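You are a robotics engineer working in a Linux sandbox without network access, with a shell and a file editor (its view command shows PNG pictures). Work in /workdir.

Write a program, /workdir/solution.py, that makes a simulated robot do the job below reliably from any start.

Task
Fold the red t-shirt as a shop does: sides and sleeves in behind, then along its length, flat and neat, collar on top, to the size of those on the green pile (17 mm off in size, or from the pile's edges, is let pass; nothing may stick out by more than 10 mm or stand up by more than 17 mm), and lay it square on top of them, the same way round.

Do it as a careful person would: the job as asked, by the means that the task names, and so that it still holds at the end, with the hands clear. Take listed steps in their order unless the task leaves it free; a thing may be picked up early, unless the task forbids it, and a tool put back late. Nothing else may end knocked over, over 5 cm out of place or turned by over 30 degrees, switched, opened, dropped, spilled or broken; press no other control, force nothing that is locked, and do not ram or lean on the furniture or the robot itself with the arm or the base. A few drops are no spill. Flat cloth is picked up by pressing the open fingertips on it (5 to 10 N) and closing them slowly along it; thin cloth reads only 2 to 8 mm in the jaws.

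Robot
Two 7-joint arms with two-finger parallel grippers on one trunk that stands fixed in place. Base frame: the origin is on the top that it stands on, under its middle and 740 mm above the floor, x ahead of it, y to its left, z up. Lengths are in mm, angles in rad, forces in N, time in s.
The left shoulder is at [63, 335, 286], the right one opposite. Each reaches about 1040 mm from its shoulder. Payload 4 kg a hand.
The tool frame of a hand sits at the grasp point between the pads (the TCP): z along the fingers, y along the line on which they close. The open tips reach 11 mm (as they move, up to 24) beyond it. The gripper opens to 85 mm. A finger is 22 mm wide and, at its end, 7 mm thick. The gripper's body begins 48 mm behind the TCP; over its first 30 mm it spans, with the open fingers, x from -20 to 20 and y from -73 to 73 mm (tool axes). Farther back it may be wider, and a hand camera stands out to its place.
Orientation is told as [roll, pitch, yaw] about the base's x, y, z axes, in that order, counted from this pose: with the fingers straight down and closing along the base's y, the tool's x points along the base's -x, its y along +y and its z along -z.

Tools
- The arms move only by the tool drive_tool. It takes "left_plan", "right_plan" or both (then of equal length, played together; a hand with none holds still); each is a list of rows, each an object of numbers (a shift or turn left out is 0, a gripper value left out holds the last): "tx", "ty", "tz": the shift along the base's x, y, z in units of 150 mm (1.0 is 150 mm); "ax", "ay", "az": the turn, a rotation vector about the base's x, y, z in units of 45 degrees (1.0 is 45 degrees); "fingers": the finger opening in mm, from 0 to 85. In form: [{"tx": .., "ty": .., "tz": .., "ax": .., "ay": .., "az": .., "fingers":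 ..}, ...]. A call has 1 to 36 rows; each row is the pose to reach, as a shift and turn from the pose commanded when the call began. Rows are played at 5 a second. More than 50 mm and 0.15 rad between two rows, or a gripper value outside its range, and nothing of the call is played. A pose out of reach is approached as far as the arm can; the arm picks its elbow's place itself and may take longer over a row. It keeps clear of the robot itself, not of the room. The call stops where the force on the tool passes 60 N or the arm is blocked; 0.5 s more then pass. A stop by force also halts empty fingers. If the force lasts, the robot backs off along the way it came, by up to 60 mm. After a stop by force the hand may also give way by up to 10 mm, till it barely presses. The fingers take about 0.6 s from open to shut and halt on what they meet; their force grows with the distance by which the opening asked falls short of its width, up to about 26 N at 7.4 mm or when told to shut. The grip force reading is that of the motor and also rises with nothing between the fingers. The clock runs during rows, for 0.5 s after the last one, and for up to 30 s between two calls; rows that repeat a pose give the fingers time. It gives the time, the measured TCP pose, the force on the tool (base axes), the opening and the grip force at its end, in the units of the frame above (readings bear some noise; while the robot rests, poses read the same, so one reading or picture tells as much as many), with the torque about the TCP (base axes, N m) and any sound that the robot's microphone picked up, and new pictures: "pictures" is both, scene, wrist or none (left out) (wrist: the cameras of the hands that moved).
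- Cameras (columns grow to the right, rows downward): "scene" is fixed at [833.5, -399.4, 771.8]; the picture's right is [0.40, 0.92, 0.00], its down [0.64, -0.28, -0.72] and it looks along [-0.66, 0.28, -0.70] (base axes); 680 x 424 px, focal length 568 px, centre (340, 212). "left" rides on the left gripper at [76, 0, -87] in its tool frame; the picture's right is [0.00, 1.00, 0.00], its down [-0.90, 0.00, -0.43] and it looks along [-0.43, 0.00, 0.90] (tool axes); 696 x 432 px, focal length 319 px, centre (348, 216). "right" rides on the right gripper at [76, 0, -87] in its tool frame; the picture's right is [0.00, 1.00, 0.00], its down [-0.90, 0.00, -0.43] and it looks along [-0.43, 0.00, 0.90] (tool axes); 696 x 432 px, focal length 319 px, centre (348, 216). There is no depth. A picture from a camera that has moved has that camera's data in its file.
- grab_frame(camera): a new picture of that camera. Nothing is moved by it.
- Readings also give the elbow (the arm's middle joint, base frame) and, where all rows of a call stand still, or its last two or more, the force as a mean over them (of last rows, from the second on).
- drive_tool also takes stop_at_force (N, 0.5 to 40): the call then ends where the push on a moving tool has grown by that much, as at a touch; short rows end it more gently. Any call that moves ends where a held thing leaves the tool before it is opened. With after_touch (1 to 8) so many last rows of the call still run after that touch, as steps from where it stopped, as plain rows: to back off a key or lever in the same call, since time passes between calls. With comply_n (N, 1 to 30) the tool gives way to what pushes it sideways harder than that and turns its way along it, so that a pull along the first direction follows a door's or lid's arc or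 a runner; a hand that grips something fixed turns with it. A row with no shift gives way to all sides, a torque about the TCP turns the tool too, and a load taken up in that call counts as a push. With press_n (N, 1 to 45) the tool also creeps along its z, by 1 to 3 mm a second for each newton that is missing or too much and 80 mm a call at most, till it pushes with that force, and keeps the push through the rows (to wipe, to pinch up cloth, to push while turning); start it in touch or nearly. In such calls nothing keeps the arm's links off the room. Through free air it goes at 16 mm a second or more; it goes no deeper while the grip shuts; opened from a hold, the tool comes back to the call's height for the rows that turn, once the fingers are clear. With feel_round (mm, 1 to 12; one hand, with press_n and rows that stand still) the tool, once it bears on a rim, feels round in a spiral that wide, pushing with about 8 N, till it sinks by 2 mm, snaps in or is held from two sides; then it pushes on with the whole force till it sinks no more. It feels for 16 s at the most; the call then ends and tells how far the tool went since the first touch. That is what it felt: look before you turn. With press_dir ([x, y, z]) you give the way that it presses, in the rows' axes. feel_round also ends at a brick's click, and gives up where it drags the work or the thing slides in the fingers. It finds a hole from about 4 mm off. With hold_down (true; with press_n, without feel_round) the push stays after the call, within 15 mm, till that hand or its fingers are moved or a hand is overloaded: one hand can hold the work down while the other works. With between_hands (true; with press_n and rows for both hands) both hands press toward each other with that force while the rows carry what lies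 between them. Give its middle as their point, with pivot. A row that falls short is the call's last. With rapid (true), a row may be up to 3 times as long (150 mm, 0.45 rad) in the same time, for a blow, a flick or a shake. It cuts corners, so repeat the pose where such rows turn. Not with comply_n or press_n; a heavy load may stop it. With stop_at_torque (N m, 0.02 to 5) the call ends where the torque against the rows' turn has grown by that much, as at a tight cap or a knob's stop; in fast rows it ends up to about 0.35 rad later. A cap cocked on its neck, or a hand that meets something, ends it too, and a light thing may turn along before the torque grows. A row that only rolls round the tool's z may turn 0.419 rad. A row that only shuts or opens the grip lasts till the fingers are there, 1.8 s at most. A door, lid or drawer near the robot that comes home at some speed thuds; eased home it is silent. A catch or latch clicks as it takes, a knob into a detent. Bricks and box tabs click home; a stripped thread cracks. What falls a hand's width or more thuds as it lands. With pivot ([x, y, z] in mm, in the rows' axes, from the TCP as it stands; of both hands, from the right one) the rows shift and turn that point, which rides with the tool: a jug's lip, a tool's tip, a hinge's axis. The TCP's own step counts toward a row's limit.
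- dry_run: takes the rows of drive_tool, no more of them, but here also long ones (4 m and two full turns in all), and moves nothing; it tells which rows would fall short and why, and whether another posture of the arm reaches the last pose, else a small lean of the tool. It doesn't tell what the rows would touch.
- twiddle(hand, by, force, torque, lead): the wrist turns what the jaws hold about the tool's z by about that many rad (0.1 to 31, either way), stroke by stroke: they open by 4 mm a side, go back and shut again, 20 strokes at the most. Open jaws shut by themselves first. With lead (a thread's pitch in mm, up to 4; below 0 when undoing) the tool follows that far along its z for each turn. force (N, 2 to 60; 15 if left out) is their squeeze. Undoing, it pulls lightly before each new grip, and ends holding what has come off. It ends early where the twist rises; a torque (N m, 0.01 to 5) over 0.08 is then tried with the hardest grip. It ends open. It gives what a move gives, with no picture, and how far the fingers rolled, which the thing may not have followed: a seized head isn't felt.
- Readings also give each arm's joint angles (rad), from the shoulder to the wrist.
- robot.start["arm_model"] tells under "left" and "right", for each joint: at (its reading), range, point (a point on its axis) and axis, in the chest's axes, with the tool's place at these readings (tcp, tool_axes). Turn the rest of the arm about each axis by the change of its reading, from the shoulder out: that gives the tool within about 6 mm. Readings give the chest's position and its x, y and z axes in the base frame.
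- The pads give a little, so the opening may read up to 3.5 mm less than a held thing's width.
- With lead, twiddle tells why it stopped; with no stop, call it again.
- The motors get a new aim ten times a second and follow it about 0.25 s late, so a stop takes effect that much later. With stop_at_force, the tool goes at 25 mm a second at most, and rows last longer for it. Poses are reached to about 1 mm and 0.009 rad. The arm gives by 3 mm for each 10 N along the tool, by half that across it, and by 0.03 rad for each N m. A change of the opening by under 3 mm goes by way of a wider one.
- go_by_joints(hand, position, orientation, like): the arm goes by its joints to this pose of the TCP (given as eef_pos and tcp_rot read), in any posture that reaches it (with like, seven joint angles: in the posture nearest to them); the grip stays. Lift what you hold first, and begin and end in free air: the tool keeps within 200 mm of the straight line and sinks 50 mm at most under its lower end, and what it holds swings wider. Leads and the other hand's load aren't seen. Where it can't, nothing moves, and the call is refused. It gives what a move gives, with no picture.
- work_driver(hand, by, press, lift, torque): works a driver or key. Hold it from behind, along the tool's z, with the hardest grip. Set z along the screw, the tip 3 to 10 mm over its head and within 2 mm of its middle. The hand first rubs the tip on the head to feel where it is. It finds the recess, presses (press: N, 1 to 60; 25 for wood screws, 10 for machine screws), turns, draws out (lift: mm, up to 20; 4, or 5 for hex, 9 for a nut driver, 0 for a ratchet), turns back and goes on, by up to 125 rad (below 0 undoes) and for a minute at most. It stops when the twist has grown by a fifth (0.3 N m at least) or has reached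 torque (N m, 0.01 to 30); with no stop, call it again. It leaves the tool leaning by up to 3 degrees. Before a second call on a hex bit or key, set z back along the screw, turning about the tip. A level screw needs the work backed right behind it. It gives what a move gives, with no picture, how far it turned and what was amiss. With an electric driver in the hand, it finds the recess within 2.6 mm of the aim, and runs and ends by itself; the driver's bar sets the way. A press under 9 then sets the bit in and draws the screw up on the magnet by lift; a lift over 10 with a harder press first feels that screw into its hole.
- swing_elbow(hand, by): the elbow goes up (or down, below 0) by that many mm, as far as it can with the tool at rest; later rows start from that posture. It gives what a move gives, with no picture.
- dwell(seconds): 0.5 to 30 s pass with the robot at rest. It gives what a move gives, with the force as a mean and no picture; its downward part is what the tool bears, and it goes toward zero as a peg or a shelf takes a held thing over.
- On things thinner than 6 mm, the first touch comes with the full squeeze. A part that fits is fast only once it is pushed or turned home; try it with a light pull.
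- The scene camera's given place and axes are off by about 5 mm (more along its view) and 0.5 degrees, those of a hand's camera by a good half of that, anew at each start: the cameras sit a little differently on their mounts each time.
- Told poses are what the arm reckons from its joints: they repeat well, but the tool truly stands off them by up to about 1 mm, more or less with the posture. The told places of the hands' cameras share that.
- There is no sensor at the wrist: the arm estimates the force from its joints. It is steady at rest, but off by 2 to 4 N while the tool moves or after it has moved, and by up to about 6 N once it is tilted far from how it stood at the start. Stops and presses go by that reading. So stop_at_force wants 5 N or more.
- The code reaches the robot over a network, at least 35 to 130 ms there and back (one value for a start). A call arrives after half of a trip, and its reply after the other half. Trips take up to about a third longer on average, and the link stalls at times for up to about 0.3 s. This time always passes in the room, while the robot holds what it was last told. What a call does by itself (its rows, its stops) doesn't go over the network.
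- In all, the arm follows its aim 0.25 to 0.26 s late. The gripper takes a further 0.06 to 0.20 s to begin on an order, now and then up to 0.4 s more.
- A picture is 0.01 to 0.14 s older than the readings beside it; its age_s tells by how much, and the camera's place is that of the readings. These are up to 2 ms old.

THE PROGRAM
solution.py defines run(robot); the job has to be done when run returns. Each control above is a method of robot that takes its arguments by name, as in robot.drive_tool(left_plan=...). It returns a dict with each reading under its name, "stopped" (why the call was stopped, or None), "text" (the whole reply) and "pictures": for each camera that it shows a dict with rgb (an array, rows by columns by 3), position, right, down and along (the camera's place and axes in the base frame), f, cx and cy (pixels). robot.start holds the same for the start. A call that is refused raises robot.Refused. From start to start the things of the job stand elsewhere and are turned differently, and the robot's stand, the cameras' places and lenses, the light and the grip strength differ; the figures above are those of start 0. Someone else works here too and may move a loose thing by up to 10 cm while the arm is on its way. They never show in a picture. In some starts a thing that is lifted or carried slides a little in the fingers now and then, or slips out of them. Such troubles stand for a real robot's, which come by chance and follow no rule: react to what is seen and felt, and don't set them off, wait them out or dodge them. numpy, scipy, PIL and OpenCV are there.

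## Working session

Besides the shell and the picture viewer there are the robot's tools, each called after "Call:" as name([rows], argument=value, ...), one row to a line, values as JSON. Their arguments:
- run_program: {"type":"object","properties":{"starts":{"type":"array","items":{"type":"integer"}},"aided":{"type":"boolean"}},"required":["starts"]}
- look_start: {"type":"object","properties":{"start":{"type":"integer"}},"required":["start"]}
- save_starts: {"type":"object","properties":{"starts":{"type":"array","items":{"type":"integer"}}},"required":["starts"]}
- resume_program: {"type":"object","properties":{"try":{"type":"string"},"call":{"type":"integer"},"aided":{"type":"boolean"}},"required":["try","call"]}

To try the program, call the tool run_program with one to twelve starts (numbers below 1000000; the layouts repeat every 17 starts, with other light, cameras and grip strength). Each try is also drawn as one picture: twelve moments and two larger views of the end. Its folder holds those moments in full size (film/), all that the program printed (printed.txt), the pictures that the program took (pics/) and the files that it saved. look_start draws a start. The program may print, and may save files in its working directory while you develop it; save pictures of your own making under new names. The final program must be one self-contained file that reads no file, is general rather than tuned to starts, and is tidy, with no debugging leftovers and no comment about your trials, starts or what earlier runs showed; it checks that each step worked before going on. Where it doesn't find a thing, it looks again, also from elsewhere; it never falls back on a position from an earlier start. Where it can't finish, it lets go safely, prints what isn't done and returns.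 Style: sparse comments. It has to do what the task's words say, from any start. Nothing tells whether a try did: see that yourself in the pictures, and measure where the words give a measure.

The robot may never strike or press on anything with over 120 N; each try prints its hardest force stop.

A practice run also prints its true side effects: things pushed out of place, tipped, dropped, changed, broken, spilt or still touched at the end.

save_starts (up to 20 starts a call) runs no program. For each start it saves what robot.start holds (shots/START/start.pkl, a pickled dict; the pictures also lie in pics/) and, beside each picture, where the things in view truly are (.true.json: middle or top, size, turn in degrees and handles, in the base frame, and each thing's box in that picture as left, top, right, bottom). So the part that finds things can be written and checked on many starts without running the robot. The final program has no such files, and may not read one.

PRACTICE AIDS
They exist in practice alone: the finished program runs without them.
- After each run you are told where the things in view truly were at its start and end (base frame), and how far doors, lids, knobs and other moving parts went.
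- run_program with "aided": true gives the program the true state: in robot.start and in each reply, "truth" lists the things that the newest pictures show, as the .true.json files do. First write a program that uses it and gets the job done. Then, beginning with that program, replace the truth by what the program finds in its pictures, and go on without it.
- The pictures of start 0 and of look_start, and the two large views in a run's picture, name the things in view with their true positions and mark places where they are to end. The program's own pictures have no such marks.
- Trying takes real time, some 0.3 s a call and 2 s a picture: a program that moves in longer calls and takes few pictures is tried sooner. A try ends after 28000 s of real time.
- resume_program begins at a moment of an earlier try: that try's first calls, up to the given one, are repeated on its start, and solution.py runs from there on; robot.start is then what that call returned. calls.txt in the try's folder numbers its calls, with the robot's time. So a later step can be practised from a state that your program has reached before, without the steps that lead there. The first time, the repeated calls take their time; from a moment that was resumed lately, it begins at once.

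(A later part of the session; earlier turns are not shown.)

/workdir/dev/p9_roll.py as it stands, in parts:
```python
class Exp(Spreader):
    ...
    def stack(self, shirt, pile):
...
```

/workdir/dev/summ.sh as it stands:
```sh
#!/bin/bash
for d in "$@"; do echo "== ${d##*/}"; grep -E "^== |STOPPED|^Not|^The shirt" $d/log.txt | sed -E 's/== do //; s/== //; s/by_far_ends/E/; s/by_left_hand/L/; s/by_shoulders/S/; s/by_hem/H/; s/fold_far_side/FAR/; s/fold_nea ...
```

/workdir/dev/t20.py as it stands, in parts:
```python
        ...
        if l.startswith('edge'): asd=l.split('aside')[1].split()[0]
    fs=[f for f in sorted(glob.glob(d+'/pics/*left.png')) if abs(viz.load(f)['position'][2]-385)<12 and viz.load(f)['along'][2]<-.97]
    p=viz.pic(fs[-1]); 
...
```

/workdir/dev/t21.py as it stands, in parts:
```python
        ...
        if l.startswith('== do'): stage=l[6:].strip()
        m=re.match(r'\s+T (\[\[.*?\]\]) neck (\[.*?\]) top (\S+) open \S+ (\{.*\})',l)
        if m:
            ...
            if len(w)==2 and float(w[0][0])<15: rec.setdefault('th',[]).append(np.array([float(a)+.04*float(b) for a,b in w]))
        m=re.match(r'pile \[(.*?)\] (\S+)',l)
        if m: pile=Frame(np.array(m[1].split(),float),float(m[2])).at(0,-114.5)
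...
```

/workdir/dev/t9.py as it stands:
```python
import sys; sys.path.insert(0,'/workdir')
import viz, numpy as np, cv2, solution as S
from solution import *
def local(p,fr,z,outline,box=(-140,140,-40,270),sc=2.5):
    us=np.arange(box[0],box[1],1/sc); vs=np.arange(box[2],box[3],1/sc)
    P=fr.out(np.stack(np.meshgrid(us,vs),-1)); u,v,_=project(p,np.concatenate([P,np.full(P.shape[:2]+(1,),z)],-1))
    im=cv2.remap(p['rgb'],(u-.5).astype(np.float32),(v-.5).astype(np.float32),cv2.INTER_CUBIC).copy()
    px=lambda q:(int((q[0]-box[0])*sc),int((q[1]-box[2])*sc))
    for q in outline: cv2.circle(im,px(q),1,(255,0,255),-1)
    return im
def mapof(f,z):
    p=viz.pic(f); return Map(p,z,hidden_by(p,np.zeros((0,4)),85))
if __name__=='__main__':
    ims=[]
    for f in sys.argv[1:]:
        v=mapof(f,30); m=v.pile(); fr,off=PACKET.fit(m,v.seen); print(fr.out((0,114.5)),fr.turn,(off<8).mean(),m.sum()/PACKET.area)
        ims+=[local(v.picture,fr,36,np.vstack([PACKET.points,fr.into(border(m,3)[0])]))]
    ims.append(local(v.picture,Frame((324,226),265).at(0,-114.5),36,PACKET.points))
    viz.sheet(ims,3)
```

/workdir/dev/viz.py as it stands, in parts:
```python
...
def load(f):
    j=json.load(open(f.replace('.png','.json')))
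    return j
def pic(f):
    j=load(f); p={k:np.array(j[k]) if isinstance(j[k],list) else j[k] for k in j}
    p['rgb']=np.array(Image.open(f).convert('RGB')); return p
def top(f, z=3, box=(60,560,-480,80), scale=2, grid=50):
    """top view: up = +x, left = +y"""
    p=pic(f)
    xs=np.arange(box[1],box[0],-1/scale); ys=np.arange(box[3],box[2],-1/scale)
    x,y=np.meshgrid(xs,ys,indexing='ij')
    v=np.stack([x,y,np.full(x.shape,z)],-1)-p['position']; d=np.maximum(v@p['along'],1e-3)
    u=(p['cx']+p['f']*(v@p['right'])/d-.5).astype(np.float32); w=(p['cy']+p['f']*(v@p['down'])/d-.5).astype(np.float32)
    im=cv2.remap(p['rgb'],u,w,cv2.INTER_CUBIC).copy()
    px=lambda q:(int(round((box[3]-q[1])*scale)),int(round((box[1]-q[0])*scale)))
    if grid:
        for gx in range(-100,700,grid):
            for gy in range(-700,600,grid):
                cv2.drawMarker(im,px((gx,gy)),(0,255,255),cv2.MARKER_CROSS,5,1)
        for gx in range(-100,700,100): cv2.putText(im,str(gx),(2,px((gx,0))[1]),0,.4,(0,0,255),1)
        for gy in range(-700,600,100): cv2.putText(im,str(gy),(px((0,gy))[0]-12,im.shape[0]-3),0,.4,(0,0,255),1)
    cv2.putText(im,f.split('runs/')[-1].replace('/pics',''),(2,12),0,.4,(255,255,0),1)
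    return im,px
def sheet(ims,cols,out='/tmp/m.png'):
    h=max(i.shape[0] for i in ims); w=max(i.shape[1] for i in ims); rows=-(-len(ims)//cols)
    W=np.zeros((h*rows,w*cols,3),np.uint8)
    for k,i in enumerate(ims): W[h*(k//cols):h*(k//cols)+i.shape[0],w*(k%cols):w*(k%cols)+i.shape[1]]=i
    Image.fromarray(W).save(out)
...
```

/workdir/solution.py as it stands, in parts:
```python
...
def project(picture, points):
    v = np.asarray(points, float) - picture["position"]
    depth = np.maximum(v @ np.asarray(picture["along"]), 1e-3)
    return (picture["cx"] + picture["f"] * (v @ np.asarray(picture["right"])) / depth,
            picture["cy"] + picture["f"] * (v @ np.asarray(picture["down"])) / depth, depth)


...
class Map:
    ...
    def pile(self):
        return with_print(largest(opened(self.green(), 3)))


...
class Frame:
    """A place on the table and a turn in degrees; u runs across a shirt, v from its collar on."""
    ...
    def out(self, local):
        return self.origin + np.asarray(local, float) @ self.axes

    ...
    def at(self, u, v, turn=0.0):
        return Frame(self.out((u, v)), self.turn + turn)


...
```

```bash
cd /workdir/dev; ./summ.sh ../runs/036_*; V=1 python3 t21.py ../runs/036_*; grep -h "^profile" ../runs/036_*/log.txt | awk 'NR%2==0'; python3 t12.py ../runs/036_* >/dev/null 2>&1
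```

```text
== 036_start1
E H S H S FAR NEAR crease STACK smooth check worst ('its edges', 0.48) !packet is off in its edges L Not done: spreading the shirt and folding its far side in, folding its near side in, pressing the side folds, folding it along its length onto the pile, patting it flat, measuring it 
== 036_start10
E S H S H S H S H E E S FAR NEAR crease STACK smooth Not done: measuring it 
== 036_start11
E S S -edge H E E S H S FAR NEAR crease STACK again left smooth check worst ('its edges', 0.67) !packet is off in its edges L Not done: spreading the shirt and folding its far side in, folding its near side in, pressing the side folds, folding it along its length onto the pile, patting it flat, measuring it 
== 036_start13
E S H S FAR NEAR crease STACK smooth check worst ('its edges', 0.50) !packet is off in its edges L Not done: spreading the shirt and folding its far side in, folding its near side in, pressing the side folds, folding it along its length onto the pile, patting it flat, measuring it 
== 036_start14
E S H S FAR NEAR crease STACK !shirt is no longer where it was seen STACK !shirt is no longer where it was seen STACK smooth check worst ('what sticks out', 0.38) !packet is off in what sticks out L Not done: spreading the shirt and folding its far side in, folding its near side in, pressing the side folds, folding it along its length onto the pile, patting it flat, measuring it 
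== 036_start15
E E S H S FAR NEAR crease STACK smooth check worst ('its edges', 0.58) !packet is off in its edges L Not done: spreading the shirt and folding its far side in, folding its near side in, pressing the side folds, folding it along its length onto the pile, patting it flat, measuring it 
== 036_start16
E S H S H S FAR NEAR crease STACK smooth check worst ('its edges', 0.54) !packet is off in its edges L Not done: spreading the shirt and folding its far side in, folding its near side in, pressing the side folds, folding it along its length onto the pile, patting it flat, measuring it 
== 036_start17
E S S -edge H E E S H S FAR NEAR crease STACK refused left smooth check worst ('what sticks out', 0.34) !packet is off in what sticks out L Not done: spreading the shirt and folding its far side in, folding its near side in, pressing the side folds, folding it along its length onto the pile, patting it flat, measuring it 
== 036_start26
E E S S -room H E S H S S -edge H S FAR NEAR crease STACK again left smooth check worst ('its edges', 0.68) !packet is off in its edges L Not done: spreading the shirt and folding its far side in, folding its near side in, pressing the side folds, folding it along its length onto the pile, patting it flat, measuring it 
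== 036_start3
E S E S FAR NEAR crease STACK smooth check worst ('its edges', 0.53) !packet is off in its edges L Not done: spreading the shirt and folding its far side in, folding its near side in, pressing the side folds, folding it along its length onto the pile, patting it flat, measuring it 
== 036_start6
E E E E S H S H S FAR NEAR crease STACK smooth check worst ('its size', 1.17) !packet is off in its size L Not done: spreading the shirt and folding its far side in, folding its near side in, pressing the side folds, folding it along its length onto the pile, patting it flat, measuring it 
== 036_start8
E S H S FAR NEAR crease STACK smooth check worst ('what sticks out', 0.39) !packet is off in what sticks out L Not done: spreading the shirt and folding its far side in, folding its near side in, pressing the side folds, folding it along its length onto the pile, patting it flat, measuring it 
_start1 ch 9 strip 162 pk 197>195 [-8.  3. -3. -2.] top 71.0 th 6.7,6.6 6.5,6.5 mid [ -3. 121.]
      S (  17 414) ( -19 420) (  45 120) ( -47 119) (  -1  33) 
      E (  26  46) ( -37  23) (  50  70) ( -34  87) ( -13  17)  C (  81 212 58) ( -79 223 50) ( -99  23 45) (  85  24 50)
start11 ch13 strip 157 pk 195>191 [-12.  -1.  -9.   1.] top 79.0 th 4.3,6.4 6.2,5.3 mid [ -6. 120.]
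      S (  12 413) ( -20 413) (  43 114) ( -62 109) (   0  21) 
      E (  27  41) ( -42  38) (  29  40) ( -37  73) ( -35   7)  C (  78 209 57) ( -73 226 47) (-113  23 46) (  81  18 47)
start13 ch 1 strip 174 pk 195>196 [-4. -8.  3. -1.] top 75.0 th 7.5,6.4 6.6,5.5 mid [ -1. 121.]
      S (  12 411) ( -34 383) (   0  86) ( -58 120) (   0  24) 
      E (  45  42) ( -40  86) (  10  38) ( -20  79) (   0  -1)  C ( -77 226 53) ( -77   0 41) (  94   9 38) (  78 213 46)
start14 ch11 strip 171 pk 188>190 [5. 0. 6. 2.] top 71.0 th 5.7,7.0 5.4,6.5 mid [  2. 119.]
      S (  10 415) ( -29 408) (  42 102) ( -53 107) (  19  24) 
      E (   6  35) ( -44  47) (  37  51) ( -48  82) (  21   1)  C (  85 218 52) ( -78 214 58) ( -92  26 51) ( 100   7 41)
start15 ch 1 strip 169 pk 200>196 [ 3. -6. 10. -0.] top 72.0 th 7.2,7.0 6.1,6.4 mid [  6. 122.]
      S (  10 420) ( -28 408) (  50 106) ( -61 129) (  15  26) 
      E (  45  31) ( -28  49) (  43  61) ( -16 101) (  18   8)  C ( -82 215 57) ( -92  16 49) (  95  15 58) (  86 216 51)
start16 ch 9 strip 160 pk 197>198 [ 0. -8.  9. -6.] top 79.0 th 7.4,8.6 6.2,6.4 mid [ -0. 117.]
      S (  11 410) ( -21 415) (  39 120) ( -58 114) (   0  23) 
      E (  61  40) ( -47  32) (  55  56) ( -23  61) ( -15   1)  C ( -81 221 48) (-101  18 54) (  91  15 47) (  73 216 52)
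start17 ch 5 strip 165 pk 193>193 [ 0. -4.  4. -1.] top 73.0 th 7.6,8.1 6.3,6.4 mid [ -1. 119.]
      S (   0 416) ( -38 407) (  45 113) ( -58 113) (  13  29) 
      E (  39  27) ( -28  43) (  34  60) ( -43  82) (   6   6)  C ( -83 217 47) ( -89  12 57) (  88  21 60) (  74 217 47)
start26 ch 5 strip 173 pk 198>199 [-12.   1.  -2.   3.] top 73.0 th 5.4,7.0 6.2,6.2 mid [ -5. 123.]
      S (   7 405) ( -37 407) (  36 118) ( -72 113) (  -3  25) 
      E (  23  44) ( -52  32) (  -2  61) ( -22  72) (  -7   7)  C ( -77 229 51) (-109  39 48) (  80   9 53) (  89 211 48)
_start3 ch 1 strip 161 pk 196>198 [-5. -9.  4. -5.] top 79.0 th 6.4,6.5 6.0,5.9 mid [ -1. 118.]
      S (   8 409) ( -25 408) (  56 110) ( -54 127) (  17  23) 
      E (  38  33) ( -35  27) (  36  48) ( -17  70) (  -3   0)  C (  80 217 54) ( -83 211 47) (-101  14 40) (  77  10 59)
_start6 ch 1 strip 168 pk 209>209 [-12.   0.   8.   2.] top 70.0 th 6.8,6.6 5.8,5.8 mid [  3. 120.]
      S (  10 410) ( -24 407) (  58 111) ( -71 117) (  12  28) 
      E (  54  27) ( -41  29) (  34  55) ( -37  72) (   2   9)  C ( -79 222 52) (-105  20 51) (  91  19 48) (  80 224 50)
_start8 ch 3 strip 164 pk 194>192 [-6. -1. -3. -0.] top 79.0 th 7.3,8.1 6.1,6.7 mid [ -7. 119.]
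      S (  14 409) ( -11 413) (  19 111) ( -11  97) (  10  28) 
      E (  38  30) ( -28  28) (   5  72) (  -9  62) ( -15   6)  C (  71 221 47) ( -86 217 48) (-103  11 49) (  71  17 45)
profile [[-102. -103. -102.  -97.  -91.  -85.  -82.]] [[90. 92. 90. 87. 85. 84. 84.]] [[192. 195. 191. 184. 176. 169. 165.]]
profile [[-106. -106. -102.  -95.  -88.  -78.  -72.]] [[87. 88. 86. 83. 81. 82. 81.]] [[193. 194. 188. 178. 169. 160. 153.]]
profile [[-100. -101.  -98.  -96.  -92.  -86.  -81.]] [[94. 93. 90. 90. 86. 83. 79.]] [[193. 195. 188. 186. 178. 169. 160.]]
profile [[-87. -88. -86. -83. -81. -79. -77.]] [[ 99. 100.  97.  94.  92.  92.  91.]] [[186. 188. 184. 176. 173. 171. 168.]]
profile [[-92. -95. -96. -91. -86. -83. -80.]] [[101. 103. 104. 100.  94.  89.  89.]] [[193. 198. 200. 191. 180. 172. 168.]]
profile [[-93. -94. -93. -89. -85. -80. -78.]] [[101. 102.  98.  93.  89.  88.  85.]] [[194. 197. 191. 182. 174. 169. 163.]]
profile [[-94. -94. -92. -93. -90. -86. -83.]] [[92. 99. 96. 91. 86. 82. 83.]] [[186. 193. 188. 183. 176. 168. 165.]]
profile [[-103. -107. -103.  -99.  -92.  -86.  -81.]] [[87. 90. 91. 90. 89. 88. 90.]] [[190. 197. 194. 190. 182. 174. 171.]]
profile [[-96. -96. -94. -90. -87. -82. -80.]] [[92. 99. 99. 91. 87. 85. 83.]] [[188. 195. 193. 181. 175. 168. 164.]]
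profile [[-105. -103.  -98.  -95.  -90.  -86.  -84.]] [[ 95. 103. 102.  96.  87.  84.  85.]] [[200. 205. 200. 190. 177. 170. 169.]]
profile [[-100.  -99.  -97.  -92.  -88.  -82.  -82.]] [[93. 92. 89. 86. 83. 82. 82.]] [[193. 191. 186. 178. 172. 164. 163.]]
```

```bash
cd /workdir/dev; for s in 3 8 11 16 13 1 6; do echo -n "$s: "; sed -n '/== do smooth/,/== do check/p' ../runs/036_start$s/log.txt | grep -o "top [0-9.]*" | tr '\n' ' '; echo -n " before: "; sed -n '/== do crease/,/== do smooth/p' ../runs/036_start$s/log.txt | grep -o "top [0-9.]*" | tr '\n' ' '; echo; done; cat > t12.py <<'E'
import sys,glob,re; sys.path.insert(0,'/workdir')
import viz, numpy as np, cv2, solution as S
from solution import *
ims=[]
for d in sys.argv[1:]:
    log=open(d+'/log.txt').read() if glob.glob(d+'/log.txt') else None
    fs=[f for f in sorted(glob.glob(d+'/pics/*left.png')) if abs(viz.load(f)['position'][2]-385)<12 and viz.load(f)['along'][2]<-.97]
    m=re.findall(r'pile \[(.*?)\] (\S+)',log)[-1]; c=np.array(m[0].split(),float); pile=Frame(c,float(m[1])).at(0,-114.5)
    p=viz.pic(fs[-1])
    g=pile.out(np.stack(np.meshgrid(np.arange(-130,130,.82),np.arange(-30,260,.82)),-1))
    u,v,_=project(p,np.dstack([g,np.full(g.shape[:2],55.)]))
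    im=cv2.remap(p['rgb'],(u-.5).astype('f'),(v-.5).astype('f'),cv2.INTER_CUBIC)[:,::-1]
    im=np.clip(im*(190/np.median(im[100:140,100:220,0])),0,255).astype(np.uint8).copy()
    tops=re.findall(r'top (\S+)',log[:log.rfind('== do check')] if '== do check' in log else log)
    cv2.rectangle(im,(int(35.5/.82),int(30/.82)),(int(224.5/.82),int(259/.82)),(0,255,0),1); cv2.putText(im,d[-10:]+' top '+(tops[-1] if tops else '?'),(2,12),0,.45,(0,0,255),1); ims.append(im)
viz.sheet(ims,min(len(ims),4))
E
python3 t12.py ../runs/036_start{3,8,11,16,13,1,6,14,15,17,26}
```

```text
3: top 80.0 top 80.0 top 79.0  before: top 25.0 top 25.0 top 25.0 top 25.0 top 26.0 top 311.0 top 313.0 top 83.0 top 82.0 
8: top 78.0 top 79.0 top 79.0  before: top 32.0 top 31.0 top 31.0 top 31.0 top 30.0 top 313.0 top 310.0 top 82.0 top 83.0 
11: top 79.0 top 79.0 top 79.0  before: top 25.0 top 25.0 top 26.0 top 25.0 top 25.0 top 25.0 top 319.0 top 316.0 top 88.0 top 83.0 
16: top 80.0 top 80.0 top 79.0  before: top 25.0 top 22.0 top 22.0 top 22.0 top 26.0 top 316.0 top 312.0 top 85.0 top 85.0 
13: top 78.0 top 76.0 top 75.0  before: top 38.0 top 28.0 top 28.0 top 28.0 top 28.0 top 316.0 top 314.0 top 82.0 top 83.0 
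1: top 75.0 top 74.0 top 71.0  before: top 25.0 top 23.0 top 23.0 top 23.0 top 28.0 top 317.0 top 315.0 top 81.0 top 78.0 
6: top 75.0 top 75.0 top 70.0  before: top 25.0 top 22.0 top 23.0 top 23.0 top 26.0 top 311.0 top 310.0 top 77.0 top 77.0 
```

View /tmp/m.png

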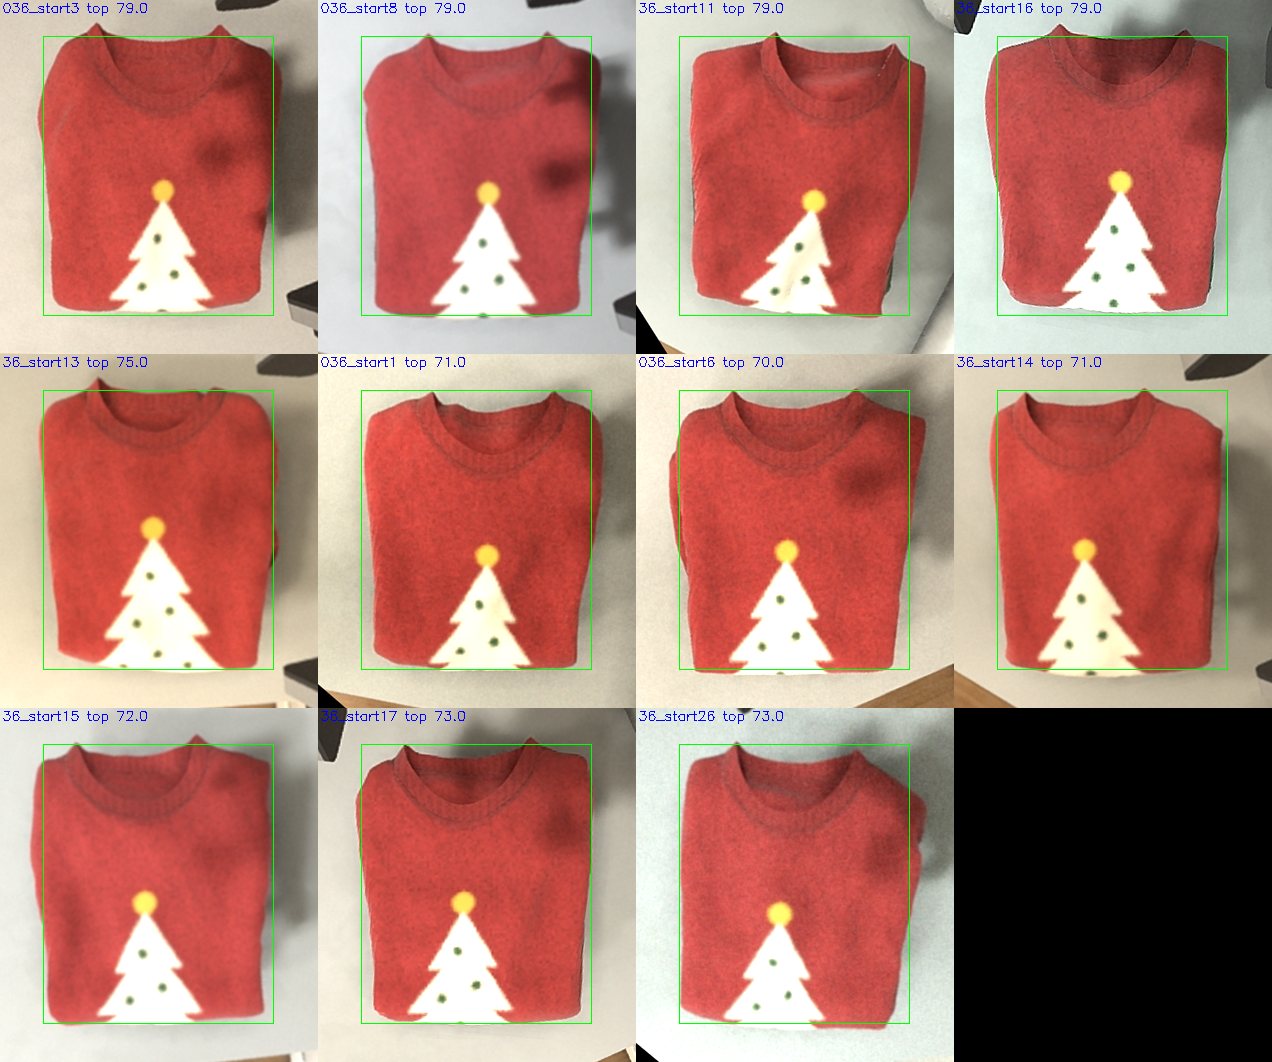

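```bash
cd /workdir/dev; ls; cat parts; cat build.sh; wc -l $(cat parts)
```

```text
__pycache__
base.py
build.sh
diag.py
hmap.py
kin.py
lib.py
meas.py
mock.py
mont.py
old
onpile.py
p1_motion.py
p2_see.py
p3_exp.py
p3_hands.py
p4_spread.py
p5_fold.py
p6_job.py
p9_exp.py
p9_hang.py
p9_joints.py
p9_once.py
p9_roll.py
p9_scan.py
p9_side.py
p9_valley.py
parts
piles.py
steps.sh
sumlog.sh
summ.sh
surveys.py
t1.py
t10.py
t11.py
t12.py
t13.py
t14.py
t15.py
t16.py
t17.py
t18.py
t19.py
t2.py
t20.py
t21.py
t22.py
t23.py
t24.py
t25.py
t3.py
t4.py
t5.py
t6.py
t7.py
t8.py
t9.py
tops.py
trace.py
v5
v6
v7
viz.py
wrap.py
p1_motion.py p2_see.py p3_hands.py p4_spread.py p5_fold.py p6_job.py
#!/bin/bash
# usage: build.sh "variants dict" parts...
v="$1"; shift
cd /workdir/dev; cat "$@" > /workdir/solution.py
cat >> /workdir/solution.py <<EOT


_run = run
def run(robot):
    import sys
    sys.path.insert(0, "/workdir/dev")
    from wrap import wrapped
    wrapped(_run, robot, $v)
EOT
  372 p1_motion.py
  246 p2_see.py
  149 p3_hands.py
  127 p4_spread.py
  179 p5_fold.py
   91 p6_job.py
 1164 total
```

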